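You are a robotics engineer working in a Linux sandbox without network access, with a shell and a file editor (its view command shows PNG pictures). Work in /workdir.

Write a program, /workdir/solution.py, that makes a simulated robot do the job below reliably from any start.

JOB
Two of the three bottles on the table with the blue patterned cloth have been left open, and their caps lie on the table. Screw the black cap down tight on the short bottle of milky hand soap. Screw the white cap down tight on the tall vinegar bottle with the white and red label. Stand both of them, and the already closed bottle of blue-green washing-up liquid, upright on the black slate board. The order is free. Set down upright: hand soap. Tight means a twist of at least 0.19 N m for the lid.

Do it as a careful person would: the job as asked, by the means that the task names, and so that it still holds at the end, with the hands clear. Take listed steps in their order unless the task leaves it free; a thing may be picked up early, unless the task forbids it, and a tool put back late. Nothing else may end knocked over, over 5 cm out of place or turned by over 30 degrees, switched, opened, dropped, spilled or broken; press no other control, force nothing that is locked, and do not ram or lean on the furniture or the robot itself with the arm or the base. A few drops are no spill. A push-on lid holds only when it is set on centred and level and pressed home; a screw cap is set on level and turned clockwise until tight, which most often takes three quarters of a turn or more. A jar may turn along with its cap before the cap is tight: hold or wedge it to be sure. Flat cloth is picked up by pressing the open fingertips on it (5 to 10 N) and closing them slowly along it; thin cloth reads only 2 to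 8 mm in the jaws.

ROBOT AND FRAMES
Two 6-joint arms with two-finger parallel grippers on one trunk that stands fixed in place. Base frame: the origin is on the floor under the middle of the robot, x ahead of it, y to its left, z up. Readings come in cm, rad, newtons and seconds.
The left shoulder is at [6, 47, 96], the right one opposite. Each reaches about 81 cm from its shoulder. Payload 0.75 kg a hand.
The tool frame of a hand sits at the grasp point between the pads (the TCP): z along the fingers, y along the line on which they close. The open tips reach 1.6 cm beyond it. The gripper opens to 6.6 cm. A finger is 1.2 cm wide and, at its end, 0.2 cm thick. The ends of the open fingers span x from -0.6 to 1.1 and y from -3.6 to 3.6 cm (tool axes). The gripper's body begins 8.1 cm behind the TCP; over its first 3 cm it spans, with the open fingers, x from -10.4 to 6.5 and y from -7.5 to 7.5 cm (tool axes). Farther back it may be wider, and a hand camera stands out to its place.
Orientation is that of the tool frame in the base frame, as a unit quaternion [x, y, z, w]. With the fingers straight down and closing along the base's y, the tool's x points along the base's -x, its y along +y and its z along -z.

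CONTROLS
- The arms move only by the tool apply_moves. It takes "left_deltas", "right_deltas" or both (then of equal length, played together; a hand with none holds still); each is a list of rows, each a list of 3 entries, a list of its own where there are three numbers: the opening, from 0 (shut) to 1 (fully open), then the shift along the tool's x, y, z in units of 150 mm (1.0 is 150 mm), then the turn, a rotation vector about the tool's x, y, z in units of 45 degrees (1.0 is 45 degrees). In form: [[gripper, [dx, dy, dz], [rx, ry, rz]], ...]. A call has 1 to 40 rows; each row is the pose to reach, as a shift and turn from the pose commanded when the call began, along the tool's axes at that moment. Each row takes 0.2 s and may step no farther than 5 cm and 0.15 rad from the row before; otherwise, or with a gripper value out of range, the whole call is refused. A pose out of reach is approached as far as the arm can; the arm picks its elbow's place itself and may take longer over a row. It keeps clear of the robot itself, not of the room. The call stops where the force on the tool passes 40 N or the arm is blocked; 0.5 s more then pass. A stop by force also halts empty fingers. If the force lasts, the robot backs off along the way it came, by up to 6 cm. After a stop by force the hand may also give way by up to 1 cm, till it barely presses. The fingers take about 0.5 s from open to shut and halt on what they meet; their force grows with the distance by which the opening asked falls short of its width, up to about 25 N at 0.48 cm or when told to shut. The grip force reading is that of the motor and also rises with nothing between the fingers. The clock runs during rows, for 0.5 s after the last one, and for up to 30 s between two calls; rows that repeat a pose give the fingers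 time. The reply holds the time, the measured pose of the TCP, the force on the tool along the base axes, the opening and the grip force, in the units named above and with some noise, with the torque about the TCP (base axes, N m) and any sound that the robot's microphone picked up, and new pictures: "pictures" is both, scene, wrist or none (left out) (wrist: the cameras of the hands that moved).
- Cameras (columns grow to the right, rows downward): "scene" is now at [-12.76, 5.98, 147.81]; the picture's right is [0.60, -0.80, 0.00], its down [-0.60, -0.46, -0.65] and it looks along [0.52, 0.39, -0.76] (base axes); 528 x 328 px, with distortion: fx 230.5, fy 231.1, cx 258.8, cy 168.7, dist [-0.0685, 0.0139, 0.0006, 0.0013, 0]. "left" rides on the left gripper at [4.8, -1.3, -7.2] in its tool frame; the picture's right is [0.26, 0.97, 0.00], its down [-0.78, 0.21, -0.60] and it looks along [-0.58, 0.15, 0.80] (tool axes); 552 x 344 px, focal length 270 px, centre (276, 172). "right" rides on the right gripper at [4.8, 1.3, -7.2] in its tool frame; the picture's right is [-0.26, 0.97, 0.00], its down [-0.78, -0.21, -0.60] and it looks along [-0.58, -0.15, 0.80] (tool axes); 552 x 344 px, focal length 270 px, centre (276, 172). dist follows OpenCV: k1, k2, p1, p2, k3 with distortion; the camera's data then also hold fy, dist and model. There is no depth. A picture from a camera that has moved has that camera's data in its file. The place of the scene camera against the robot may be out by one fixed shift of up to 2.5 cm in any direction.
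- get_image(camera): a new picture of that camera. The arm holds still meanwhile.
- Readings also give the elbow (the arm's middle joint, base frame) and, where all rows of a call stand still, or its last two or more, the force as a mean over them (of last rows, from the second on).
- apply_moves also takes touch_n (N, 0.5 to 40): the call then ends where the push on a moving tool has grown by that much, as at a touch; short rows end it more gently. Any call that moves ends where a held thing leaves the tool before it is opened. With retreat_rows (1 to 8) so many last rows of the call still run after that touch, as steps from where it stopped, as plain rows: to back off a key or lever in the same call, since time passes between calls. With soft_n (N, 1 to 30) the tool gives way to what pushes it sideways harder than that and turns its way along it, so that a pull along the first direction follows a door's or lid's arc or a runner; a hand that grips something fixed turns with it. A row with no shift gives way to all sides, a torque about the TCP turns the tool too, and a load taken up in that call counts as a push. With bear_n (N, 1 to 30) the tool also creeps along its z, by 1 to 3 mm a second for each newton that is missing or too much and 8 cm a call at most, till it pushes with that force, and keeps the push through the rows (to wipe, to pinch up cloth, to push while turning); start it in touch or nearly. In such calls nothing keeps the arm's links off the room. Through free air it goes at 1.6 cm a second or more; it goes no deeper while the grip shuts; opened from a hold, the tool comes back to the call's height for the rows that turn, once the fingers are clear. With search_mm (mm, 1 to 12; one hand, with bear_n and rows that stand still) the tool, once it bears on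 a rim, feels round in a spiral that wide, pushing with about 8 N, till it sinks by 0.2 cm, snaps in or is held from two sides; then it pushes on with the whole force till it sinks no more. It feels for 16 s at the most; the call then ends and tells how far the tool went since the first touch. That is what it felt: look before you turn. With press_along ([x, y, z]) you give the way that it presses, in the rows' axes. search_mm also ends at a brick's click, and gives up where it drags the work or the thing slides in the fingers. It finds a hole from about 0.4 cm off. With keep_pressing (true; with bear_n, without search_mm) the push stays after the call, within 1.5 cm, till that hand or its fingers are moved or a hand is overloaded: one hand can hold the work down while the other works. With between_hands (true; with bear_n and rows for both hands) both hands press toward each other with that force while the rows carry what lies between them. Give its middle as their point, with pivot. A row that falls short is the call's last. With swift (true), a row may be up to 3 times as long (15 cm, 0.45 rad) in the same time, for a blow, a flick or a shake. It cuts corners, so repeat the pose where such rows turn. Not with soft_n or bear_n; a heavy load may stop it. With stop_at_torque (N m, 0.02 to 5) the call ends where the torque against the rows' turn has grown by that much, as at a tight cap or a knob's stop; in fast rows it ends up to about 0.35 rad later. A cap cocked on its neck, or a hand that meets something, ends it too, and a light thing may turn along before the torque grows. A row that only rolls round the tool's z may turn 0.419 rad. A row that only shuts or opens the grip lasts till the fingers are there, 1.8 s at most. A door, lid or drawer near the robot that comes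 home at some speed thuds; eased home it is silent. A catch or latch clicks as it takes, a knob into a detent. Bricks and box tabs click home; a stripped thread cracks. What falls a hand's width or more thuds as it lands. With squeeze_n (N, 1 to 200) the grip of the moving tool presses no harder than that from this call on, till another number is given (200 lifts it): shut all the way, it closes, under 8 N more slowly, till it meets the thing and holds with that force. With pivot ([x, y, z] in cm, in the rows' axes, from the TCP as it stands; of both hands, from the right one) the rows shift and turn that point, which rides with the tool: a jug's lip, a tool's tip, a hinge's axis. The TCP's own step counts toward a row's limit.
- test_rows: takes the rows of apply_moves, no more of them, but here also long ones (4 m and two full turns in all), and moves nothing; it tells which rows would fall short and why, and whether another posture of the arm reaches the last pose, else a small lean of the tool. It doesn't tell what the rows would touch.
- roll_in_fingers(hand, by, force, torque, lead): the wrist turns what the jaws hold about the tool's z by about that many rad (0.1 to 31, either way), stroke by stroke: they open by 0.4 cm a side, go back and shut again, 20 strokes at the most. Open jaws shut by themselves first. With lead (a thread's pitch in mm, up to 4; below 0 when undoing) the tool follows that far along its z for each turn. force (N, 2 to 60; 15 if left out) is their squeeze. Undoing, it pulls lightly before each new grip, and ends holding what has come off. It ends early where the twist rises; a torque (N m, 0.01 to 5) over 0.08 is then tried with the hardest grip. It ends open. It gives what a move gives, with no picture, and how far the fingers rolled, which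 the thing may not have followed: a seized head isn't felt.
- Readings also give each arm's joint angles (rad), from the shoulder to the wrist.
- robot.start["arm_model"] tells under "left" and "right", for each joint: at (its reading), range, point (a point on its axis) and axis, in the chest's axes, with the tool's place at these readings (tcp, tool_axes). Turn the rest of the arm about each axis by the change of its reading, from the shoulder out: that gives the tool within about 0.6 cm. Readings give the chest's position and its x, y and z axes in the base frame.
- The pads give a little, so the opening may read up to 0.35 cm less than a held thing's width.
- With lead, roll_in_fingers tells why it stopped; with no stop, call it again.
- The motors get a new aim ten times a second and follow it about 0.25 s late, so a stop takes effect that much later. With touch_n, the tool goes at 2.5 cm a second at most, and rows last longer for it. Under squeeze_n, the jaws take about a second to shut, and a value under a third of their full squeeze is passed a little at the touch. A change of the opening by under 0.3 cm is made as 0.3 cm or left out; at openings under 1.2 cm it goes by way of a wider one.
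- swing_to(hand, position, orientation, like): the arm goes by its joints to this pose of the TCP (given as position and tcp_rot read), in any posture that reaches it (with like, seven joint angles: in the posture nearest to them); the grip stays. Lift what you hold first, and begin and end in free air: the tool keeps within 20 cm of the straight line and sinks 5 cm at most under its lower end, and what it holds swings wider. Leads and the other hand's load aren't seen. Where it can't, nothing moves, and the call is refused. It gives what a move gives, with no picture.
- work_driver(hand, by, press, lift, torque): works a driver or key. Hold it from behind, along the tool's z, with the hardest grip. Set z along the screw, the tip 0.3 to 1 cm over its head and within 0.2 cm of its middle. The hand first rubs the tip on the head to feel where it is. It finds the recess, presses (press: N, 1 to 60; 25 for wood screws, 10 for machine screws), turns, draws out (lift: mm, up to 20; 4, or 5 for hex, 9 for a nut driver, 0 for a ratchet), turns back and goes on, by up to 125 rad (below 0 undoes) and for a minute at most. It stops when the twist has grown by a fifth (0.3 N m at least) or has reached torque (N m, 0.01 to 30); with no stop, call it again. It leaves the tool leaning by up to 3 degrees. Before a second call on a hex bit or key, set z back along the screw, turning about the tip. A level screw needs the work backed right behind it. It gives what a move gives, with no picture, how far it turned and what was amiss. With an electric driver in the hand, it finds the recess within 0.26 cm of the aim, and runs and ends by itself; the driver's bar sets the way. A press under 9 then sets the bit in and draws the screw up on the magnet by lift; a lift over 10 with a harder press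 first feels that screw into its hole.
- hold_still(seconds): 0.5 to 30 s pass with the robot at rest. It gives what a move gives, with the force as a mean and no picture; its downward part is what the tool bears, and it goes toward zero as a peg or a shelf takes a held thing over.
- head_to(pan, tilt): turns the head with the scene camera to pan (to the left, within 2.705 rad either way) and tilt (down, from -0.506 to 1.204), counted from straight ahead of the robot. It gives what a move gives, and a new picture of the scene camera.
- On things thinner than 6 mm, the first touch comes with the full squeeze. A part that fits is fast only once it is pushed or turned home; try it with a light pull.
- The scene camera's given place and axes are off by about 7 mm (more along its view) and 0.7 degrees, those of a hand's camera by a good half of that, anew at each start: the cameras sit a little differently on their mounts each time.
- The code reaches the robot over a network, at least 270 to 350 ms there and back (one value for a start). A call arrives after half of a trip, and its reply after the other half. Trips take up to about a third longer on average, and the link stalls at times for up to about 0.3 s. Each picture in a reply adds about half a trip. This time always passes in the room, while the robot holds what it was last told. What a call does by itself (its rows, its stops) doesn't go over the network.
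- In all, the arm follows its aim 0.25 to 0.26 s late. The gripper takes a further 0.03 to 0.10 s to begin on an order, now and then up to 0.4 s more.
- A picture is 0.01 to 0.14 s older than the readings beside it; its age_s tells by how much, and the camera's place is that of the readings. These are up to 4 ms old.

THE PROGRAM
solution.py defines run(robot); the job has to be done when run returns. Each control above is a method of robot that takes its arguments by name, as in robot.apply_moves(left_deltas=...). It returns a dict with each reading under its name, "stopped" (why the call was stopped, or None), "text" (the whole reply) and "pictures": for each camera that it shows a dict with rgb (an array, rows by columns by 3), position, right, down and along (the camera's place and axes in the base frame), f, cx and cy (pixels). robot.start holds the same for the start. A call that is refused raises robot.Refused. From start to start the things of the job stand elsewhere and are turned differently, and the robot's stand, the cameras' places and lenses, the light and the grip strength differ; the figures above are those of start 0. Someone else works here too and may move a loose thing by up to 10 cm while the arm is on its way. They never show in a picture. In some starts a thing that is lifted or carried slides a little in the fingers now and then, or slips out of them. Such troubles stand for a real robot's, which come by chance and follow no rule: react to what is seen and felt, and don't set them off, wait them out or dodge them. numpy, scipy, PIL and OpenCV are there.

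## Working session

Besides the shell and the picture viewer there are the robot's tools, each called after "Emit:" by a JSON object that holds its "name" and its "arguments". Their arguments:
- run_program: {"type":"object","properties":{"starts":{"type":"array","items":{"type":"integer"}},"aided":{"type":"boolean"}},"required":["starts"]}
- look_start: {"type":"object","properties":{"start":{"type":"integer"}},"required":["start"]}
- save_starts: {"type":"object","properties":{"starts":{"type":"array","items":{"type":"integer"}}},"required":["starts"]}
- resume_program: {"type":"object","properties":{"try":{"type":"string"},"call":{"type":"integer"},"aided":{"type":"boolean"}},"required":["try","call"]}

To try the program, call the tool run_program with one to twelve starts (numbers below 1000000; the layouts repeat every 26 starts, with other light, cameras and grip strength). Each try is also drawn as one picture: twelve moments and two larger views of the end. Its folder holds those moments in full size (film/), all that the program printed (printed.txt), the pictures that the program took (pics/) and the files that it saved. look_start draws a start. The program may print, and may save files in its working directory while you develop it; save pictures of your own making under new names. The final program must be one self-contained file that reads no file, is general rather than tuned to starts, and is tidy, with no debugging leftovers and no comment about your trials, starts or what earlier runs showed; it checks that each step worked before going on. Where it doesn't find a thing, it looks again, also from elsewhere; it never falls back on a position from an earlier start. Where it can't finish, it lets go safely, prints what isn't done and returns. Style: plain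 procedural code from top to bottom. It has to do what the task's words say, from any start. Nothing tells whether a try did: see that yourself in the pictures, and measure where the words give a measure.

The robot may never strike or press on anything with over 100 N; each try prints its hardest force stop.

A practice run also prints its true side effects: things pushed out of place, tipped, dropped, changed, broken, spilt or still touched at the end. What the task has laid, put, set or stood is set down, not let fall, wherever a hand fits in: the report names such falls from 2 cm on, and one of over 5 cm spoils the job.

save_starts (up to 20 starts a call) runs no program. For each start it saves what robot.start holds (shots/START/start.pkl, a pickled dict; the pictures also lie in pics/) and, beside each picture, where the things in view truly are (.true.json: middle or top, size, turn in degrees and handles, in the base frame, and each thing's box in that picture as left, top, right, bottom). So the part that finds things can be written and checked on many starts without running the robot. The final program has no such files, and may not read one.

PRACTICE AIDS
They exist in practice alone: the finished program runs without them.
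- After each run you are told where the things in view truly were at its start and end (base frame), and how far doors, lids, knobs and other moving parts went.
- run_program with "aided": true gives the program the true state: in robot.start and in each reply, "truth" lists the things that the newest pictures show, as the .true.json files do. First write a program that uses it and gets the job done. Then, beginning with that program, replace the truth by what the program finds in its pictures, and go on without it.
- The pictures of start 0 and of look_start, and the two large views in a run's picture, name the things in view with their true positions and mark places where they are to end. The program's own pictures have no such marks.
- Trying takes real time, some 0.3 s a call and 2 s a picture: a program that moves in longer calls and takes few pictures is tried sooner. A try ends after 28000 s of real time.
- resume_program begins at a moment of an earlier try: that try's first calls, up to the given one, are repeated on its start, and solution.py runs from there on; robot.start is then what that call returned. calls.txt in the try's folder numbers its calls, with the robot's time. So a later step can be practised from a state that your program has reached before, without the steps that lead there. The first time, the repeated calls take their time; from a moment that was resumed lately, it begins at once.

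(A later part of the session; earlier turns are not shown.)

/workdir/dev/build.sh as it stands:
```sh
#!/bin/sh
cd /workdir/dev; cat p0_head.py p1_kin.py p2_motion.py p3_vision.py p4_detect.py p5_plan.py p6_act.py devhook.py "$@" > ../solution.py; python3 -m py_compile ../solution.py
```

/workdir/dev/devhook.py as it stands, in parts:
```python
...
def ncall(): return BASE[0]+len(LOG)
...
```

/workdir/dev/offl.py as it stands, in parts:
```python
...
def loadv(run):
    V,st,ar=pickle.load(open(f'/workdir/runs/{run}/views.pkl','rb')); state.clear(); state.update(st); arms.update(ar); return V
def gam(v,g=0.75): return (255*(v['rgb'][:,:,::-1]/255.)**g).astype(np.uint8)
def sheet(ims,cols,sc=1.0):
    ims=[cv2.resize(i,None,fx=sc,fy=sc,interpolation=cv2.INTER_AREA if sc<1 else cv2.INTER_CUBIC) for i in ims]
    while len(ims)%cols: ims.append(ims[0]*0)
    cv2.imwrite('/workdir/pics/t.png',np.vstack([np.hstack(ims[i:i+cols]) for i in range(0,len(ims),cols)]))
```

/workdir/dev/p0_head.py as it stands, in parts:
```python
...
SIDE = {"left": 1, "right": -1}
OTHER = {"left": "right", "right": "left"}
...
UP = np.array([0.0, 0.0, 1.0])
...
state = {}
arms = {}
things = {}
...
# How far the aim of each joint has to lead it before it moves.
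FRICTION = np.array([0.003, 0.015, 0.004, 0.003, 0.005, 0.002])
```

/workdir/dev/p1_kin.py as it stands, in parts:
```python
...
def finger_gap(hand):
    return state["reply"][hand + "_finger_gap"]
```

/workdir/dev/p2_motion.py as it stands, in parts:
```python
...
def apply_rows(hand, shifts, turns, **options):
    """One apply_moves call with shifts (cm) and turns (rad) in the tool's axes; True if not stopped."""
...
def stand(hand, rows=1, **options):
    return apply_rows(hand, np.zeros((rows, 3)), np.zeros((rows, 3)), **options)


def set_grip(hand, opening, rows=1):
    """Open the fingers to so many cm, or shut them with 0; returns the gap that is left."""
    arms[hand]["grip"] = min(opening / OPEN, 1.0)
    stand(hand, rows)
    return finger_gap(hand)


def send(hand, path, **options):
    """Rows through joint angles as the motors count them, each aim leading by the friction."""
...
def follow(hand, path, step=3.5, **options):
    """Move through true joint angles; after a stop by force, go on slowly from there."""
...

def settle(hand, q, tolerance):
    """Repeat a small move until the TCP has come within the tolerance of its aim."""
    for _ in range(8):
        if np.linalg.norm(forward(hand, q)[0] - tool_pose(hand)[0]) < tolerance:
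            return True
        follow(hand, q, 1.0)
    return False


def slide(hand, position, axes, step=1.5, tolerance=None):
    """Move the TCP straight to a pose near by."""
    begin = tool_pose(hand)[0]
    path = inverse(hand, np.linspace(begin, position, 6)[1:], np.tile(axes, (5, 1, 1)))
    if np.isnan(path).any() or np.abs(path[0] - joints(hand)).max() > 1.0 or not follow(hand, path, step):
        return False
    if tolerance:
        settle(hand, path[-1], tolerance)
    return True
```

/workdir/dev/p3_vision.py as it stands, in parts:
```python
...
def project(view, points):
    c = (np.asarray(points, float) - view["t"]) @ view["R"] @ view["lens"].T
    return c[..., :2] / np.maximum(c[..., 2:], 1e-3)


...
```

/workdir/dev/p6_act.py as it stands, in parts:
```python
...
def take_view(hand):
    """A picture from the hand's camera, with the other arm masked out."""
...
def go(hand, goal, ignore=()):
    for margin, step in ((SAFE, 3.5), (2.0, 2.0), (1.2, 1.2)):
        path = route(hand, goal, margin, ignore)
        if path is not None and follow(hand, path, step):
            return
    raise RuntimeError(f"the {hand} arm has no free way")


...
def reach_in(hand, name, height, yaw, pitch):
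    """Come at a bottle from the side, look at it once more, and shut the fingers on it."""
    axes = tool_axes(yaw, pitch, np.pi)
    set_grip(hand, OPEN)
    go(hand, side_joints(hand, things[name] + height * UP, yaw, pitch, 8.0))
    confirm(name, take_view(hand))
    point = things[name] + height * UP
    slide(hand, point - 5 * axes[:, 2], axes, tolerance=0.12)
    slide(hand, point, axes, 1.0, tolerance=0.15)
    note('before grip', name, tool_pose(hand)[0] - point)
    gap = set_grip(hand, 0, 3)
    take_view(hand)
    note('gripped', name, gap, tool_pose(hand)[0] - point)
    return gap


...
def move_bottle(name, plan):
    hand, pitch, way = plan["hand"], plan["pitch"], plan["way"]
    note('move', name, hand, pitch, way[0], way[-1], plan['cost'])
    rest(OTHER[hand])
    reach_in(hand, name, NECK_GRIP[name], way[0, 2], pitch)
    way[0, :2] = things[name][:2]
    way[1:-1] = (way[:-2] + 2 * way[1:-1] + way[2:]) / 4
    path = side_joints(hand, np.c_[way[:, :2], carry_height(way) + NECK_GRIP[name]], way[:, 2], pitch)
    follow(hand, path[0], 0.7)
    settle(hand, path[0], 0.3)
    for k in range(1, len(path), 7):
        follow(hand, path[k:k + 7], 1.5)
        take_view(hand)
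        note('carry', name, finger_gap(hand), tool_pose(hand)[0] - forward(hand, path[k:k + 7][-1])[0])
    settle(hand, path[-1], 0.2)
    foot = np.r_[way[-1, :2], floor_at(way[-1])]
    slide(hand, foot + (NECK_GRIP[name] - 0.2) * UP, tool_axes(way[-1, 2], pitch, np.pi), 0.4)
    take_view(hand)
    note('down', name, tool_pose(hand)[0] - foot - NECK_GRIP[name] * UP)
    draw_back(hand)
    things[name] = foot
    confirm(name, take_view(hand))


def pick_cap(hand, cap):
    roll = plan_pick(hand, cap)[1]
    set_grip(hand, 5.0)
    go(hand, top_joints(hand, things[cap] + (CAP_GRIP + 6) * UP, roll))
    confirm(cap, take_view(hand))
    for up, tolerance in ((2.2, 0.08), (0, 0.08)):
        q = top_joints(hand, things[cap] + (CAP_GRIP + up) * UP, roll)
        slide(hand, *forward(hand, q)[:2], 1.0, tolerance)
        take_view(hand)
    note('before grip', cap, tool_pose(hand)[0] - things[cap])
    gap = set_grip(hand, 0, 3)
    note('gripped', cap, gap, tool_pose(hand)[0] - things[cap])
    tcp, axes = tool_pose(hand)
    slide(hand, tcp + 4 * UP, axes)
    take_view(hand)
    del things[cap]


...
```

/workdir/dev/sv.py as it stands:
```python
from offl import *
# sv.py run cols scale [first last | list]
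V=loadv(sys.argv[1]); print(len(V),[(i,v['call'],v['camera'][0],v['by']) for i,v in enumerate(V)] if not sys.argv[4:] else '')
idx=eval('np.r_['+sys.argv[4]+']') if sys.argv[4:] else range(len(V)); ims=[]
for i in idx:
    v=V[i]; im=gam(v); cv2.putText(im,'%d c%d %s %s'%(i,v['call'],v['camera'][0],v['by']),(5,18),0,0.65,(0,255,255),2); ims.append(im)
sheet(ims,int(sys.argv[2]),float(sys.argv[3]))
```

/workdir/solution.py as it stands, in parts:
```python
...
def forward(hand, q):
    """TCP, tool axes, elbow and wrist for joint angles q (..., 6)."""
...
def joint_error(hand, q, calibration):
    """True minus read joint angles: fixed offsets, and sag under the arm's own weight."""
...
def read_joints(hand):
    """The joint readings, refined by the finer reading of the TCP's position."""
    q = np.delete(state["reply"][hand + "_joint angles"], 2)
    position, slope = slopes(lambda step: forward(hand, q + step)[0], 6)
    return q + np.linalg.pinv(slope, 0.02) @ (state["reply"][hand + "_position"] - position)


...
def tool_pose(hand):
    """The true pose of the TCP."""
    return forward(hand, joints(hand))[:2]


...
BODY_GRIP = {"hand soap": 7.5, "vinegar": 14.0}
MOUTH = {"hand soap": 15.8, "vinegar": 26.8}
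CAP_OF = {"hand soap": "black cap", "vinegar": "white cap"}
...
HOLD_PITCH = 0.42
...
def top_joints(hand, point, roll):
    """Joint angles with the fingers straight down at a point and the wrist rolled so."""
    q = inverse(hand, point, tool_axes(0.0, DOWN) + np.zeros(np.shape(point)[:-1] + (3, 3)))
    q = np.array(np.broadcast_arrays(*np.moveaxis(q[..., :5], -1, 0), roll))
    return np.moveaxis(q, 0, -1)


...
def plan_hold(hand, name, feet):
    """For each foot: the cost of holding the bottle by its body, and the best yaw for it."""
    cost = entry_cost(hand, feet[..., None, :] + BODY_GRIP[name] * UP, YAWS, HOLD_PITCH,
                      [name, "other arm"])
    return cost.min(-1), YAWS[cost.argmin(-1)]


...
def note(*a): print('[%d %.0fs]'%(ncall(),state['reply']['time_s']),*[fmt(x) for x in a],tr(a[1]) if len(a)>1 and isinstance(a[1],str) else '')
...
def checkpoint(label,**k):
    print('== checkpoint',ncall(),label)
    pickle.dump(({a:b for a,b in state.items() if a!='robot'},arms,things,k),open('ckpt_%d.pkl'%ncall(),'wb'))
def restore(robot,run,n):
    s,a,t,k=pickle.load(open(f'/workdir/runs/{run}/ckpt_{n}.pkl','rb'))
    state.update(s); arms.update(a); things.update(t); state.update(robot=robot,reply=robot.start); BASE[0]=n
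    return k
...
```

```bash
cd /workdir/dev; python3 - <<'E'
import re
s=open('p0_head.py').read()
s=s.replace("FRICTION = np.array([0.003, 0.015, 0.004, 0.003, 0.005, 0.002])","FRICTION = np.array([0.0015, 0.015, 0.003, 0.001, 0.003, 0.0005])")
open('p0_head.py','w').write(s)
s=open('p2_motion.py').read()
a=s.index('def settle'); b=s.index('def slide')
s=s[:a]+'''def settle(hand, q, tolerance):
    """Repeat a small move until the TCP has come within the tolerance (of x and y, and of z)."""
    aim = q - joint_error(hand, q, arms[hand]["calibration"])
    for _ in range(6):
        error = forward(hand, q)[0] - tool_pose(hand)[0]
        if np.hypot(*error[:2]) < tolerance[0] and abs(error[2]) < tolerance[1]:
            return True
        here = read_joints(hand)
        change = np.where(np.abs(aim - here) < 0.0007, 0, aim - here)
        if np.abs(change).max() > 0.06:
            follow(hand, q, 1.0)
        else:
            send(hand, here + np.outer([0.5, 1], change))
    return False


'''+s[b:]
open('p2_motion.py','w').write(s)
s=open('p6_act.py').read()
s=s.replace("axes, tolerance=0.12)","axes, tolerance=(0.12, 0.3))").replace("1.0, tolerance=0.15)","1.0, tolerance=(0.2, 0.25))")
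s=s.replace("path[0], 0.3)","path[0], (0.4, 0.4))").replace("path[-1], 0.2)","path[-1], (0.3, 0.5))")
s=s.replace("((2.2, 0.08), (0, 0.08))","((2.2, (0.15, 0.4)), (0, (0.12, 0.12)))")
open('p6_act.py','w').write(s)
E
cat > x_hold.py <<'E'
def main(robot):
    restore(robot,'014_start4',85)
    name='hand soap'; hand='left'; holder='right'
    pick_cap(hand, CAP_OF[name])
    roll = 2.8 * SIDE[hand]
    above = things[name] + (MOUTH[name] + 5.3) * UP
    axes = forward(hand, top_joints(hand, above, roll))[1]
    go(hand, top_joints(hand, above - 2.0 * axes[:, 0], roll))
    take_view(hand)
    reach_in(holder, name, BODY_GRIP[name], plan_hold(holder, name, things[name])[1], HOLD_PITCH)
    take_view(hand)
    checkpoint('held', name=name, hand=hand, roll=roll)
    for up,r in ((5.3,2.8),(5.3,2.8-np.pi),(3.5,2.8-np.pi),(3.5,2.8)):
        q=top_joints(hand, things[name] + (MOUTH[name] + up) * UP, r)
        follow(hand,q,1.5); settle(hand,q,(0.1,0.2))
        take_view(hand); note('look',name,tool_pose(hand)[0]-things[name],state['reply']['truth'])
    take_view(holder)
    checkpoint('above', name=name, hand=hand, roll=roll)
E
./build.sh x_hold.py; ls -ld --time-style=full-iso ../runs/009*; for d in ../runs/009*; do ls -l --time-style=full-iso $d/log.pkl $d/solution.py; done
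```

```text
drwxr-xr-x 4 agent agent 4096 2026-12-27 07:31:43.831819599 +0000 ../runs/009_start0
drwxr-xr-x 4 agent agent 4096 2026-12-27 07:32:20.583817949 +0000 ../runs/009_start11
drwxr-xr-x 4 agent agent 4096 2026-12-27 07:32:32.727817404 +0000 ../runs/009_start14
drwxr-xr-x 4 agent agent 4096 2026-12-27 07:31:55.763819064 +0000 ../runs/009_start2
drwxr-xr-x 4 agent agent 4096 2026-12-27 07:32:44.859816859 +0000 ../runs/009_start25
drwxr-xr-x 4 agent agent 4096 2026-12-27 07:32:06.883818564 +0000 ../runs/009_start4
-rw-r--r-- 1 agent agent 10262498 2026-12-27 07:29:09.551826528 +0000 ../runs/009_start0/log.pkl
-rw-r--r-- 1 agent agent     8864 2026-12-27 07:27:33.082603416 +0000 ../runs/009_start0/solution.py
-rw-r--r-- 1 agent agent 10259479 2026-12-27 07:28:46.139827579 +0000 ../runs/009_start11/log.pkl
-rw-r--r-- 1 agent agent     8864 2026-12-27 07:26:50.816975828 +0000 ../runs/009_start11/solution.py
-rw-r--r-- 1 agent agent 10262262 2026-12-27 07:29:21.731825981 +0000 ../runs/009_start14/log.pkl
-rw-r--r-- 1 agent agent     8864 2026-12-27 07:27:35.440618224 +0000 ../runs/009_start14/solution.py
-rw-r--r-- 1 agent agent 10262105 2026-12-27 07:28:42.591827739 +0000 ../runs/009_start2/log.pkl
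-rw-r--r-- 1 agent agent     8864 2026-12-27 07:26:53.924542971 +0000 ../runs/009_start2/solution.py
-rw-r--r-- 1 agent agent 10262853 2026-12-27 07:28:36.391828017 +0000 ../runs/009_start25/log.pkl
-rw-r--r-- 1 agent agent     8864 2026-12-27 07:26:52.944254573 +0000 ../runs/009_start25/solution.py
-rw-r--r-- 1 agent agent 10260006 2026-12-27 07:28:51.803827325 +0000 ../runs/009_start4/log.pkl
-rw-r--r-- 1 agent agent     8864 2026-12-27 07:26:52.771760294 +0000 ../runs/009_start4/solution.py
```

Emit:
{"name": "resume_program", "arguments": {"try": "014_start4", "call": 85, "aided": true}}

```text
start 4: the program ran to its end; ended at 299 s after 35 calls; force stops 0; side effects: hand soap is still touched; hand soap/cap is still touched; picture: runs/016_start4/film.png
truly, at the start (base frame, cm): washing-up liquid bottle middle [27.8, -3.7, 84.8], turned -110.0 degrees; slate board middle [58.5, 4.8, 75.8], turned -178.0 degrees; hand soap bottle middle [37.0, 19.0, 82.8], turned 0.0 degrees; vinegar cleaner bottle middle [37.0, -9.0, 88.3], turned 0.0 degrees; lid middle [27.8, -3.7, 94.2], turned -110.0 degrees; lid middle [27.0, -12.0, 75.7], turned 0.0 degrees; lid middle [27.0, 22.0, 75.7], turned 0.0 degrees
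truly, at the end (base frame, cm): washing-up liquid bottle middle [65.0, 4.7, 86.6], turned -70.0 degrees; slate board middle [58.5, 4.8, 75.8], turned -178.0 degrees; hand soap bottle middle [34.5, 11.4, 82.8], turned 0.0 degrees; vinegar cleaner bottle middle [37.0, -9.0, 88.3], turned 0.0 degrees; lid middle [34.4, 11.4, 93.2], turned 114.0 degrees; lid middle [27.0, -12.0, 75.7], turned 0.0 degrees; lid middle [65.0, 4.7, 96.0], turned -70.0 degrees
d', 'centre': [34.4, 11.1, 94.8], 'size': [3.0, 3.0, 1.6], 'yaw': -67.0, 'tilt': 0, 'foot_top_z': [94.0, 95.6]}, {'name': 'lid', 'centre': [27.0, -12.0, 75.7], 'size': [3.0, 3.0, 1.6], 'yaw': 0.0, 'tilt': 0, 'foot_top_z': [74.9, 76.5]}, {'name': 'lid', 'centre': [65.0, 4.7, 96.0], 'size': [3.0, 3.0, 1.6], 'yaw': -70.0, 'tilt': 0, 'foot_top_z': [95.2, 96.8]}]  true [34.5, 11.3, 82.8] tilt 1 yaw 0.0
[116 289s] look hand soap [ 0.09  0.08 19.2 ] [{'name': 'washing-up liquid bottle', 'centre': [65.0, 4.7, 86.6], 'size': [7.6, 4.5, 19.8], 'yaw': -70.0, 'tilt': 0, 'foot_top_z': [76.7, 96.5]}, {'name': 'slate board', 'centre': [58.5, 4.8, 75.8], 'size': [33.0, 13.0, 1.8], 'yaw': -178.0, 'tilt': 0, 'foot_top_z': [74.9, 76.7]}, {'name': 'hand soap bottle', 'centre': [34.5, 11.4, 82.8], 'size': [6.4, 6.4, 15.8], 'yaw': 0.0, 'tilt': 1, 'foot_top_z': [74.9, 90.8]}, {'name': 'vinegar cleaner bottle', 'centre': [37.0, -9.0, 88.3], 'size': [5.0, 5.0, 26.8], 'yaw': 0.0, 'tilt': 0, 'foot_top_z': [74.9, 101.7]}, {'name': 'lid', 'centre': [34.6, 11.2, 93.0], 'size': [3.0, 3.0, 1.6], 'yaw': -66.0, 'tilt': 0, 'foot_top_z': [92.2, 93.9]}, {'name': 'lid', 'centre': [27.0, -12.0, 75.7], 'size': [3.0, 3.0, 1.6], 'yaw': 0.0, 'tilt': 0, 'foot_top_z': [74.9, 76.5]}, {'name': 'lid', 'centre': [65.0, 4.7, 96.0], 'size': [3.0, 3.0, 1.6], 'yaw': -70.0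, 'tilt': 0, 'foot_top_z': [95.2, 96.8]}]  true [34.5, 11.4, 82.8] tilt 1 yaw 0.0
[119 298s] look hand soap [ 0.02 -0.02 19.32] [{'name': 'washing-up liquid bottle', 'centre': [65.0, 4.7, 86.6], 'size': [7.6, 4.5, 19.8], 'yaw': -70.0, 'tilt': 0, 'foot_top_z': [76.7, 96.5]}, {'name': 'slate board', 'centre': [58.5, 4.8, 75.8], 'size': [33.0, 13.0, 1.8], 'yaw': -178.0, 'tilt': 0, 'foot_top_z': [74.9, 76.7]}, {'name': 'hand soap bottle', 'centre': [34.5, 11.4, 82.8], 'size': [6.4, 6.4, 15.8], 'yaw': 0.0, 'tilt': 1, 'foot_top_z': [74.9, 90.8]}, {'name': 'vinegar cleaner bottle', 'centre': [37.0, -9.0, 88.3], 'size': [5.0, 5.0, 26.8], 'yaw': 0.0, 'tilt': 0, 'foot_top_z': [74.9, 101.7]}, {'name': 'lid', 'centre': [34.4, 11.4, 93.1], 'size': [3.0, 3.0, 1.6], 'yaw': 114.0, 'tilt': 0, 'foot_top_z': [92.3, 94.0]}, {'name': 'lid', 'centre': [27.0, -12.0, 75.7], 'size': [3.0, 3.0, 1.6], 'yaw': 0.0, 'tilt': 0, 'foot_top_z': [74.9, 76.5]}, {'name': 'lid', 'centre': [65.0, 4.7, 96.0], 'size': [3.0, 3.0, 1.6], 'yaw': -70.0, 'tilt': 0, 'foot_top_z': [95.2, 96.8]}]  true [34.5, 11.4, 82.8] tilt 1 yaw 0.0
== checkpoint 120 above
real 214 [(22, 174), (13, 39)]
```

```bash
cd /workdir/dev; cut -c1-150 ../runs/016_start4/printed.txt; cat ../runs/016_start4/calls.txt | tail -40 | cut -c1-160; python3 sv.py 016_start4 3 0.9
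```

```text
[88 224s] confirm black cap [-0.22  0.05 -0.  ] 1.00 
[92 230s] before grip black cap [-0.09  0.03  1.84] 
[93 232s] gripped black cap 2.84 [-0.02  0.1   1.84] 
[101 262s] confirm hand soap [ 0.25 -0.15  0.  ] 0.67  true [34.2, 11.3, 82.8] tilt 0 yaw 0.0
[103 266s] before grip hand soap [ 0.02  0.07 -0.1 ]  true [34.2, 11.3, 82.8] tilt 0 yaw 0.0
[105 269s] gripped hand soap 6.08 [ 0.09  0.08 -0.16]  true [34.4, 11.2, 82.8] tilt 1 yaw 0.0
== checkpoint 106 held
[109 274s] look hand soap [ 0.07 -0.11 21.19] [{'name': 'washing-up liquid bottle', 'centre': [65.0, 4.7, 86.6], 'size': [7.6, 4.5, 19.8], 'yaw': -70.
[113 285s] look hand soap [-0.07  0.08 20.93] [{'name': 'washing-up liquid bottle', 'centre': [65.0, 4.7, 86.6], 'size': [7.6, 4.5, 19.8], 'yaw': -70.
[116 289s] look hand soap [ 0.09  0.08 19.2 ] [{'name': 'washing-up liquid bottle', 'centre': [65.0, 4.7, 86.6], 'size': [7.6, 4.5, 19.8], 'yaw': -70.
[119 298s] look hand soap [ 0.02 -0.02 19.32] [{'name': 'washing-up liquid bottle', 'centre': [65.0, 4.7, 86.6], 'size': [7.6, 4.5, 19.8], 'yaw': -70.
== checkpoint 120 above
real 214 [(22, 174), (13, 39)]
81 210.5 s apply_moves
82 211.5 s apply_moves
83 213.6 s apply_moves
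84 215.9 s apply_moves
85 216.9 s apply_moves
86 218.2 s apply_moves
87 223.1 s apply_moves
88 224.2 s apply_moves
89 226.4 s apply_moves
90 227.5 s apply_moves
91 229.3 s apply_moves
92 230.4 s apply_moves
93 232.3 s apply_moves
94 233.9 s apply_moves
95 235.0 s apply_moves
96 241.0 s apply_moves
97 242.1 s apply_moves
98 243.4 s apply_moves
99 252.7 s apply_moves
100 260.5 s apply_moves
101 261.6 s apply_moves
102 263.5 s apply_moves
103 265.8 s apply_moves
104 267.4 s apply_moves
105 268.6 s apply_moves
106 269.9 s apply_moves
107 271.6 s apply_moves
108 272.9 s apply_moves
109 273.9 s apply_moves
110 281.0 s apply_moves
111 282.3 s apply_moves
112 283.5 s apply_moves
113 284.6 s apply_moves
114 286.2 s apply_moves
115 287.5 s apply_moves
116 288.6 s apply_moves
117 295.5 s apply_moves
118 296.8 s apply_moves
119 297.8 s apply_moves
120 299.1 s apply_moves
13 [(0, 88, 'l', 'pick_cap'), (1, 90, 'l', 'pick_cap'), (2, 92, 'l', 'pick_cap'), (3, 95, 'l', 'pick_cap'), (4, 97, 'l', 'main'), (5, 101, 'r', 'reach_in'), (6, 105, 'r', 'reach_in'), (7, 106, 'l', 'main'), (8, 109, 'l', 'main'), (9, 113, 'l', 'main'), (10, 116, 'l', 'main'), (11, 119, 'l', 'main'), (12, 120, 'r', 'main')]
```

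View /workdir/pics/t.png

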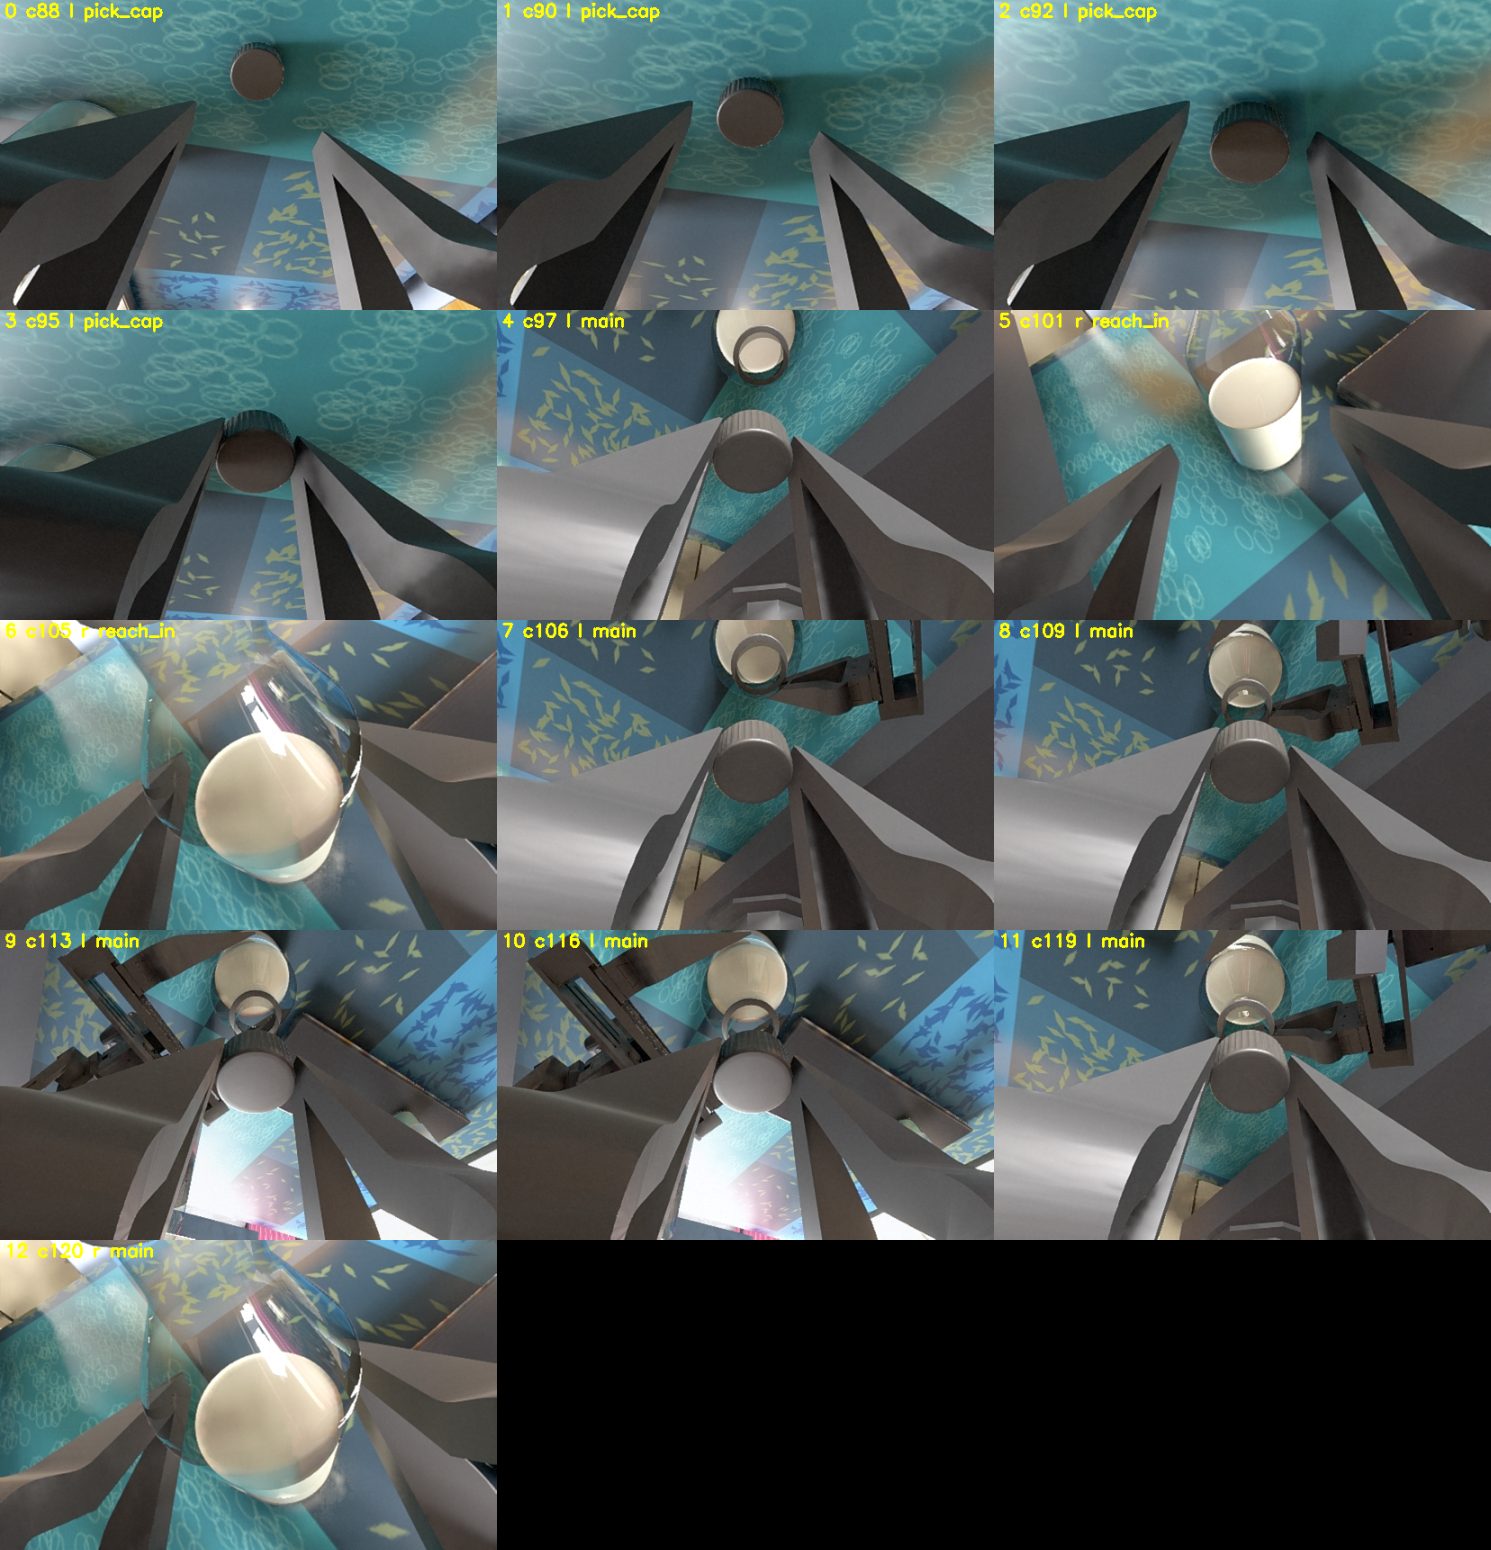

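```bash
cd /workdir/dev; cat > t_ring.py <<'E'
from offl import *
V=loadv(sys.argv[1]); idx=eval('np.r_['+sys.argv[2]+']'); name=sys.argv[3]
RING={'hand soap':14.1,'vinegar':25.0}
a=np.linspace(0,2*np.pi,40); C=np.c_[np.cos(a),np.sin(a),0*a]
ims=[];S=4
for i in idx:
    v=V[i]; tcp,ax=v['pose']; foot=v['things'][name]
    x0,y0=200,0
    im=cv2.resize(gam(v,0.6)[y0:y0+220,x0:x0+160],None,fx=S,fy=S,interpolation=cv2.INTER_CUBIC)
    def dr(P,c):
        for p in (project(v,P)-[x0,y0]+0.5)*S-0.5: cv2.circle(im,tuple(int(round(k)) for k in p),1,c,-1)
    dr(foot+RING[name]*UP+1.5*C,(0,0,255))
    dr(tcp+(1.5*C+[0,0,0.25])@ax.T,(0,255,0))
    dr(tcp+(1.5*C+[0,0,1.85])@ax.T,(0,255,255))
    ims.append(im)
sheet(ims,3,0.9)
E
python3 t_ring.py 016_start4 4,7,8,9,10,11 'hand soap'
```

```text
(no output)
```

View /workdir/pics/t.png

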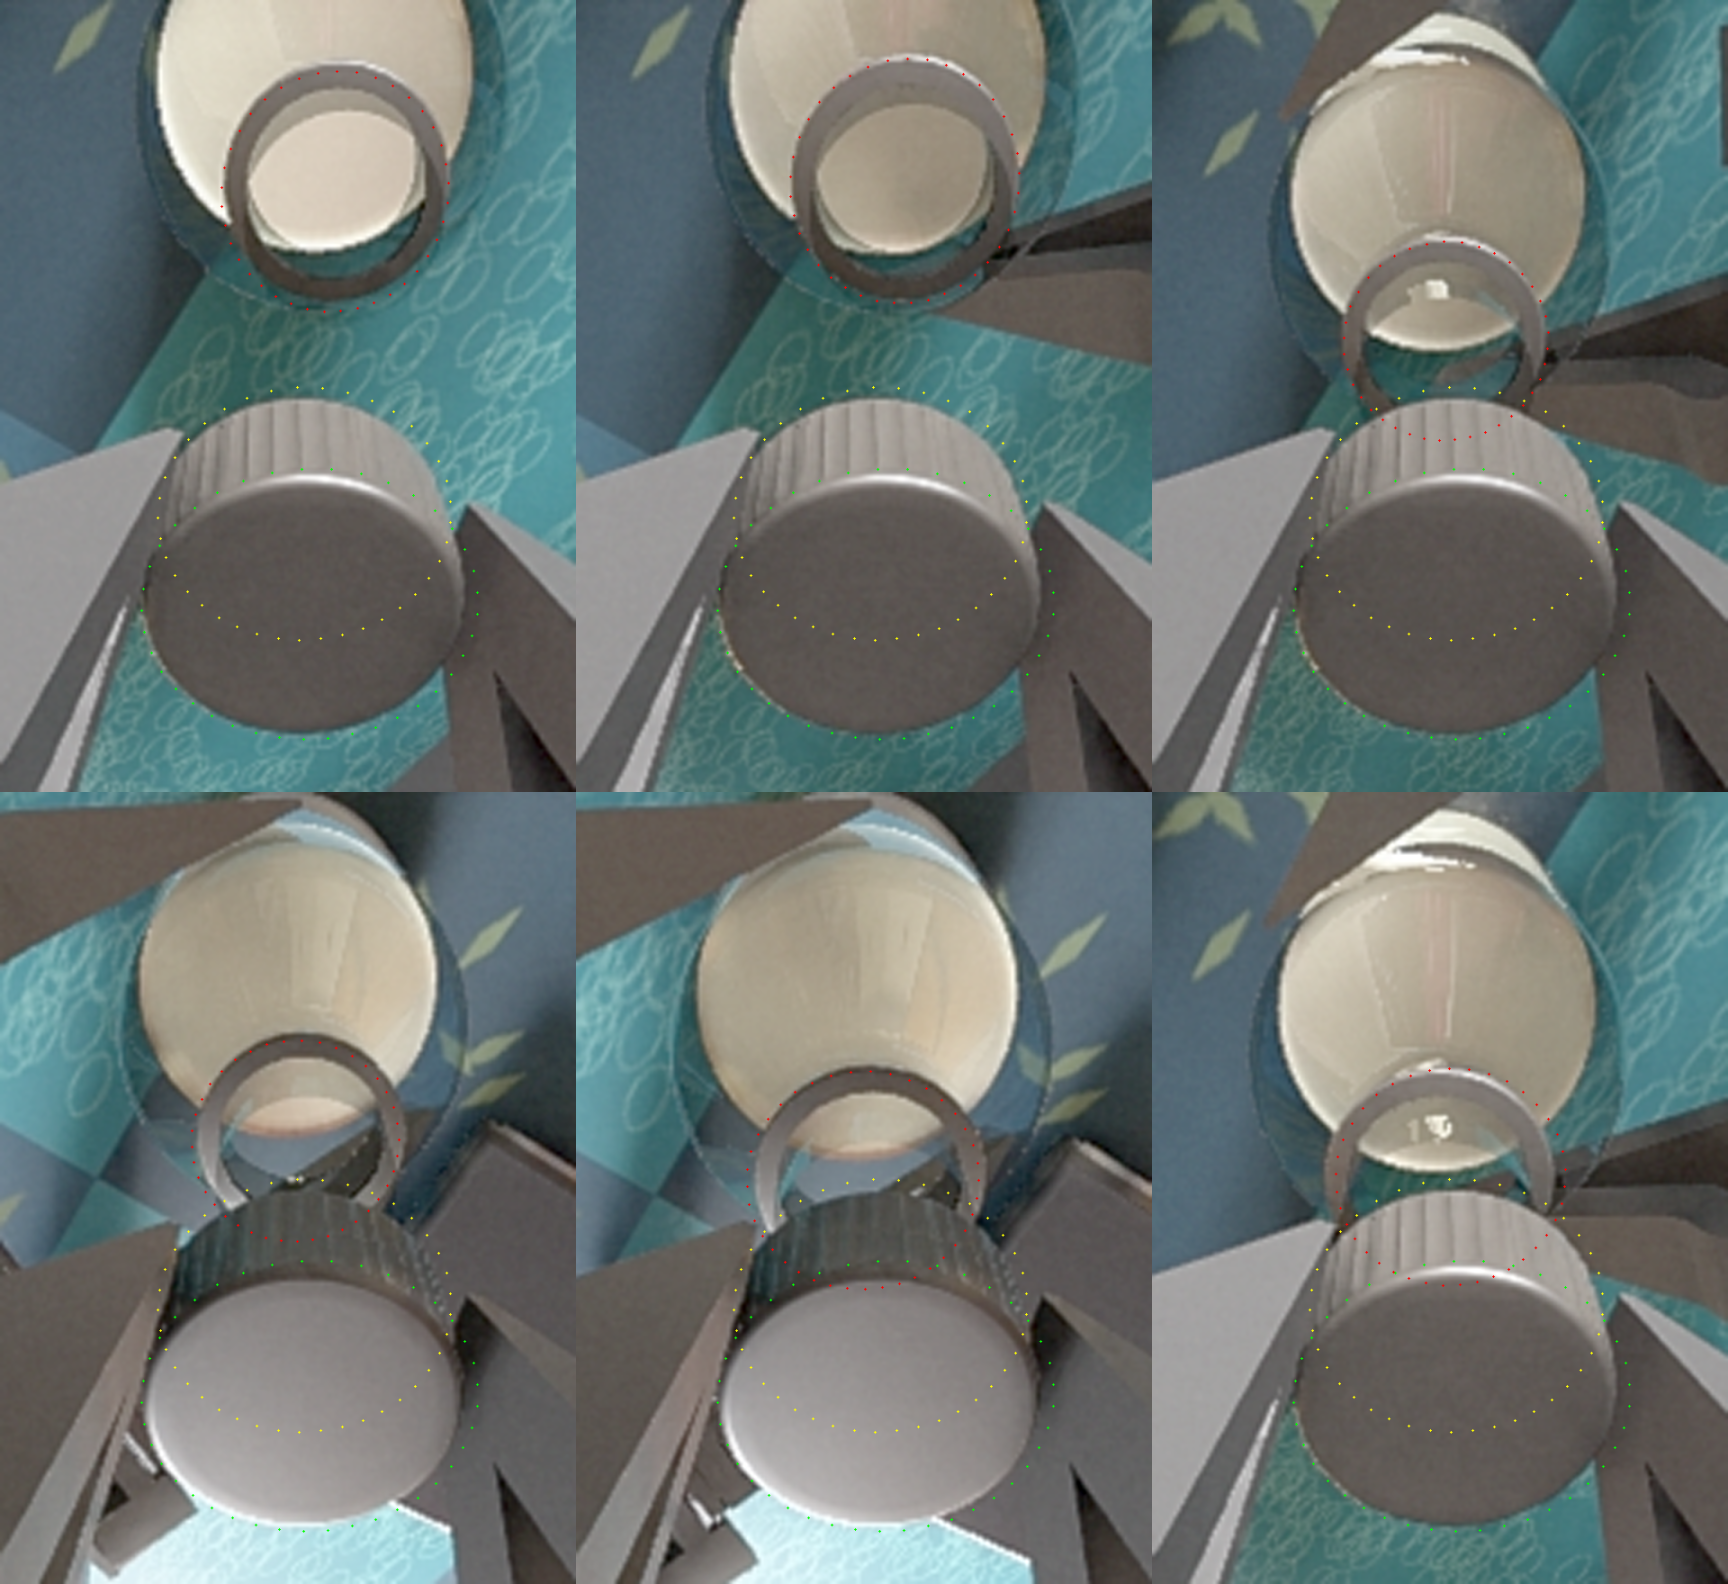

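```bash
cd /workdir/dev; cat > x_screw.py <<'E'
def lid(name):
    T=state['truth']; b=[t for t in T if t['name'].startswith(name[:4])]
    if not b: return 'no truth'
    b=b[0]; l=min([t for t in T if t['name']=='lid'],key=lambda t:np.hypot(*(np.array(t['centre'][:2])-b['centre'][:2])))
    return 'bottle %s t%s y%s | lid %s t%s y%s'%(b['centre'],b['tilt'],b['yaw'],l['centre'],l['tilt'],l['yaw'])
def show(label,name,hand):
    r=state['reply']; tcp,ax=tool_pose(hand)
    print('[%d]'%ncall(),label,'tcp',tcp-things[name],'q7 %.2f'%read_joints(hand)[5],'F',r.get(hand+'_mean force',r[hand+'_wrist_force']),'Mz %.2f / %.2f'%(r[hand+'_moment'][2],r[OTHER[hand]+'_moment'][2]),'gap',finger_gap(hand),lid(name))
def twist(hand,by,n,**o):
    return apply_rows(hand,np.zeros((n,3)),np.outer(np.arange(1,n+1)/n*by,[0,0,1]),**o)
def main(robot):
    restore(robot,'016_start4',120)
    name='hand soap'; hand='left'; holder='right'
    q=top_joints(hand, things[name] + (MOUTH[name] + 2.3) * UP, 2.8)
    follow(hand,q,1.0); settle(hand,q,(0.08,0.2)); take_view(hand); show('over',name,hand)
    stand(hand,8,bear_n=6); print(state['reply']['text'][:300].replace('\n','|')); show('set',name,hand); take_view(hand); show('set',name,hand)
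    checkpoint('set on')
    for k in range(11):
        twist(hand,0.5,3,bear_n=5,stop_at_torque=0.3); show('turn',name,hand)
    take_view(hand); show('end1',name,hand)
    checkpoint('stroke 1')
    set_grip(hand,4.2,2); twist(hand,-4.0,10); take_view(hand); show('back',name,hand); set_grip(hand,0,3); show('regrip',name,hand)
    for k in range(12):
        ok=twist(hand,0.3,3,bear_n=4,stop_at_torque=0.3); show('turn',name,hand)
        if abs(state['reply'][hand+'_moment'][2])>0.5: break
    take_view(hand); show('end2',name,hand)
E
./build.sh x_screw.py
```

```text
(no output)
```

Emit:
{"name": "resume_program", "arguments": {"try": "016_start4", "call": 120, "aided": true}}

```text
start 4: the program ran to its end; ended at 351 s after 34 calls; force stops 0; side effects: hand soap is still touched; picture: runs/017_start4/film.png
truly, at the start (base frame, cm): washing-up liquid bottle middle [27.8, -3.7, 84.8], turned -110.0 degrees; slate board middle [58.5, 4.8, 75.8], turned -178.0 degrees; hand soap bottle middle [37.0, 19.0, 82.8], turned 0.0 degrees; vinegar cleaner bottle middle [37.0, -9.0, 88.3], turned 0.0 degrees; lid middle [27.8, -3.7, 94.2], turned -110.0 degrees; lid middle [27.0, -12.0, 75.7], turned 0.0 degrees; lid middle [27.0, 22.0, 75.7], turned 0.0 degrees
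truly, at the end (base frame, cm): washing-up liquid bottle middle [65.0, 4.7, 86.6], turned -70.0 degrees; slate board middle [58.5, 4.8, 75.8], turned -178.0 degrees; hand soap bottle middle [34.6, 11.3, 82.8], turned 0.0 degrees; vinegar cleaner bottle middle [37.0, -9.0, 88.3], turned 0.0 degrees; lid middle [31.0, 15.1, 75.7], turned 134.0 degrees; lid middle [27.0, -12.0, 75.7], turned 0.0 degrees; lid middle [65.0, 4.7, 96.0], turned -70.0 degrees
0.0 | lid [34.2, 11.3, 91.5] t1 y159.0
== checkpoint 137 stroke 1
   [138] heard: thud
[140] back tcp [-0.23  0.06 17.32] q7 1.31 F [-3.33, 3.67, 1.67] Mz -0.04 / -0.08 gap 4.24 bottle [34.6, 11.3, 82.8] t1 y0.0 | lid [31.0, 15.1, 75.7] t180 y134.0
[141] regrip tcp [-0.23  0.09 17.21] q7 1.32 F [2.7, -2.87, 4.65] Mz -0.03 / -0.09 gap 0.0 bottle [34.6, 11.3, 82.8] t1 y0.0 | lid [31.0, 15.1, 75.7] t180 y134.0
[142] turn tcp [-0.22 -0.03 17.18] q7 1.03 F [0.4, -0.7, 11.4] Mz 0.08 / -0.02 gap 0.0 bottle [34.6, 11.3, 82.8] t1 y0.0 | lid [31.0, 15.1, 75.7] t180 y134.0
[143] turn tcp [-0.27 -0.19 17.18] q7 0.72 F [-2.6, 0.9, 6.4] Mz 0.04 / -0.16 gap 0.0 bottle [34.6, 11.3, 82.8] t0 y1.0 | lid [31.0, 15.1, 75.7] t180 y134.0
[144] turn tcp [-0.36 -0.38 17.17] q7 0.43 F [2.8, -6.8, 12.6] Mz 0.05 / -0.17 gap 0.0 bottle [34.5, 11.3, 82.8] t0 y1.0 | lid [31.0, 15.1, 75.7] t180 y134.0
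[145] turn tcp [-0.5  -0.47 17.16] q7 0.13 F [2.6, -9.4, 10.0] Mz 0.04 / -0.02 gap 0.0 bottle [34.5, 11.4, 82.8] t0 y1.0 | lid [31.0, 15.1, 75.7] t180 y134.0
[146] turn tcp [-0.59 -0.44 17.16] q7 -0.17 F [-0.2, -5.5, 9.0] Mz 0.02 / 0.05 gap 0.0 bottle [34.6, 11.4, 82.8] t0 y1.0 | lid [31.0, 15.1, 75.7] t180 y134.0
[147] turn tcp [-0.69 -0.5  17.18] q7 -0.47 F [-2.8, -2.0, 6.5] Mz 0.09 / 0.06 gap 0.0 bottle [34.6, 11.4, 82.8] t0 y0.0 | lid [31.0, 15.1, 75.7] t180 y134.0
[148] turn tcp [-0.79 -0.54 17.19] q7 -0.77 F [-1.9, -4.3, 9.9] Mz 0.08 / 0.06 gap 0.0 bottle [34.6, 11.3, 82.8] t1 y0.0 | lid [31.0, 15.1, 75.7] t180 y134.0
[149] turn tcp [-0.8  -0.53 17.21] q7 -1.07 F [4.1, -11.6, 14.2] Mz 0.17 / 0.14 gap 0.0 bottle [34.7, 11.3, 82.8] t1 y0.0 | lid [31.0, 15.1, 75.7] t180 y134.0
[150] turn tcp [-0.38 -0.15 17.2 ] q7 -1.38 F [-3.1, 1.6, 4.1] Mz -0.01 / -0.07 gap 0.0 bottle [34.7, 11.3, 82.8] t1 y0.0 | lid [31.0, 15.1, 75.7] t180 y134.0
[151] turn tcp [-0.36 -0.2  17.17] q7 -1.67 F [-1.2, -0.6, 8.6] Mz 0.07 / -0.09 gap 0.0 bottle [34.6, 11.3, 82.8] t1 y0.0 | lid [31.0, 15.1, 75.7] t180 y134.0
[152] turn tcp [-0.32 -0.27 17.16] q7 -1.98 F [1.6, -5.4, 12.8] Mz 0.00 / -0.12 gap 0.0 bottle [34.6, 11.3, 82.8] t1 y0.0 | lid [31.0, 15.1, 75.7] t180 y134.0
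[153] turn tcp [-0.32 -0.27 17.16] q7 -2.27 F [-3.5, -0.4, 6.7] Mz 0.00 / -0.12 gap 0.0 bottle [34.6, 11.3, 82.8] t0 y0.0 | lid [31.0, 15.1, 75.7] t180 y134.0
[154] end2 tcp [-0.32 -0.27 17.16] q7 -2.28 F [-3.65, 1.33, 7.05] Mz 0.03 / -0.02 gap 0.0 bottle [34.6, 11.3, 82.8] t0 y0.0 | lid [31.0, 15.1, 75.7] t180 y134.0
real 77 [(29, 68), (5, 10)]
```

```bash
cd /workdir/dev; head -24 ../runs/017_start4/printed.txt | cut -c1-330; python3 t_ring.py 017_start4 0:4 'hand soap'
```

```text
[123] over tcp [-0.05  0.01 18.08] q7 2.82 F [1.42, -0.96, 4.1] Mz -0.01 / -0.02 gap 2.84 bottle [34.5, 11.4, 82.8] t1 y0.0 | lid [34.3, 11.5, 91.9] t8 y114.0
time_s: 305.6|left_position: [34.22, 10.84, 93.07]|left_tcp_rot: [0.82, -0.572, 0.012, 0.01]|left_wrist_force: [0.3, -0.5, 9.0]|left_mean force: [2.56, -3.17, 10.97]|left_moment: [-0.08, -0.14, -0.03]|left_finger_gap: 2.84|left_grip_force: 33.2|left_joint angles: [0.902, 0.377, 0.0, 1.487, 0.014, 1.
[124] set tcp [-0.03 -0.02 17.83] q7 2.82 F [2.56, -3.17, 10.97] Mz -0.03 / -0.07 gap 2.84 bottle [34.5, 11.4, 82.8] t1 y0.0 | lid [34.3, 11.4, 91.7] t7 y114.0
[125] set tcp [-0.05 -0.02 17.83] q7 2.82 F [-0.14, -0.84, 8.71] Mz 0.00 / -0.10 gap 2.84 bottle [34.5, 11.4, 82.8] t1 y0.0 | lid [34.3, 11.4, 91.7] t7 y114.0
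== checkpoint 125 set on
[126] turn tcp [ 0.18  0.   17.8 ] q7 2.33 F [5.6, -6.1, 13.9] Mz 0.00 / -0.05 gap 2.84 bottle [34.4, 11.4, 82.8] t0 y1.0 | lid [34.7, 11.4, 91.6] t7 y85.0
[127] turn tcp [ 0.17 -0.18 17.82] q7 1.84 F [3.1, -1.8, 9.6] Mz 0.08 / -0.07 gap 2.84 bottle [34.3, 11.4, 82.8] t0 y1.0 | lid [34.8, 11.2, 91.6] t7 y57.0
[128] turn tcp [ 0.02 -0.4  17.81] q7 1.33 F [0.9, -3.3, 9.7] Mz 0.04 / -0.02 gap 2.84 bottle [34.3, 11.5, 82.8] t0 y1.0 | lid [34.7, 10.9, 91.6] t7 y28.0
[129] turn tcp [-0.28 -0.56 17.81] q7 0.83 F [0.5, -4.2, 9.6] Mz 0.04 / -0.01 gap 2.84 bottle [34.4, 11.4, 82.8] t0 y1.0 | lid [34.4, 10.6, 91.6] t7 y-1.0
[130] turn tcp [-0.68 -0.74 17.77] q7 0.34 F [-1.6, -5.0, 12.6] Mz 0.08 / 0.02 gap 2.84 bottle [34.4, 11.4, 82.8] t0 y1.0 | lid [34.0, 10.4, 91.6] t6 y-29.0
[131] turn tcp [-0.79 -0.73 17.77] q7 -0.17 F [0.6, -9.8, 14.4] Mz 0.08 / 0.15 gap 2.84 bottle [34.5, 11.4, 82.8] t1 y0.0 | lid [33.7, 10.3, 91.6] t5 y-58.0
[132] turn tcp [-0.85 -0.57 17.76] q7 -0.66 F [-3.6, -3.3, 11.0] Mz 0.10 / 0.14 gap 2.84 bottle [34.5, 11.4, 82.8] t1 y0.0 | lid [33.6, 10.5, 91.6] t4 y-86.0
[133] turn tcp [-0.99 -0.52 17.77] q7 -1.16 F [-5.6, -1.3, 12.2] Mz 0.18 / 0.17 gap 2.84 bottle [34.7, 11.3, 82.9] t2 y-1.0 | lid [33.4, 10.6, 91.6] t2 y-115.0
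[134] turn tcp [-0.57 -0.08 17.79] q7 -1.67 F [-1.6, 0.9, 5.5] Mz 0.04 / -0.19 gap 2.84 bottle [34.7, 11.3, 82.9] t2 y0.0 | lid [33.8, 11.1, 91.6] t1 y-144.0
[135] turn tcp [-0.26 -0.1  17.72] q7 -2.17 F [1.5, -3.5, 16.8] Mz 0.08 / -0.04 gap 2.84 bottle [34.7, 11.3, 82.8] t1 y0.0 | lid [34.1, 11.1, 91.5] t1 y-172.0
[136] turn tcp [-0.1   0.02 17.7 ] q7 -2.67 F [2.5, -2.4, 9.2] Mz 0.03 / -0.18 gap 2.84 bottle [34.7, 11.3, 82.8] t1 y0.0 | lid [34.2, 11.3, 91.5] t1 y159.0
[137] end1 tcp [-0.12  0.02 17.7 ] q7 -2.67 F [1.56, -1.79, 10.33] Mz 0.03 / -0.13 gap 2.84 bottle [34.6, 11.3, 82.8] t1 y0.0 | lid [34.2, 11.3, 91.5] t1 y159.0
== checkpoint 137 stroke 1
   [138] heard: thud
[140] back tcp [-0.23  0.06 17.32] q7 1.31 F [-3.33, 3.67, 1.67] Mz -0.04 / -0.08 gap 4.24 bottle [34.6, 11.3, 82.8] t1 y0.0 | lid [31.0, 15.1, 75.7] t180 y134.0
[141] regrip tcp [-0.23  0.09 17.21] q7 1.32 F [2.7, -2.87, 4.65] Mz -0.03 / -0.09 gap 0.0 bottle [34.6, 11.3, 82.8] t1 y0.0 | lid [31.0, 15.1, 75.7] t180 y134.0
[142] turn tcp [-0.22 -0.03 17.18] q7 1.03 F [0.4, -0.7, 11.4] Mz 0.08 / -0.02 gap 0.0 bottle [34.6, 11.3, 82.8] t1 y0.0 | lid [31.0, 15.1, 75.7] t180 y134.0
[143] turn tcp [-0.27 -0.19 17.18] q7 0.72 F [-2.6, 0.9, 6.4] Mz 0.04 / -0.16 gap 0.0 bottle [34.6, 11.3, 82.8] t0 y1.0 | lid [31.0, 15.1, 75.7] t180 y134.0
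[144] turn tcp [-0.36 -0.38 17.17] q7 0.43 F [2.8, -6.8, 12.6] Mz 0.05 / -0.17 gap 0.0 bottle [34.5, 11.3, 82.8] t0 y1.0 | lid [31.0, 15.1, 75.7] t180 y134.0
```

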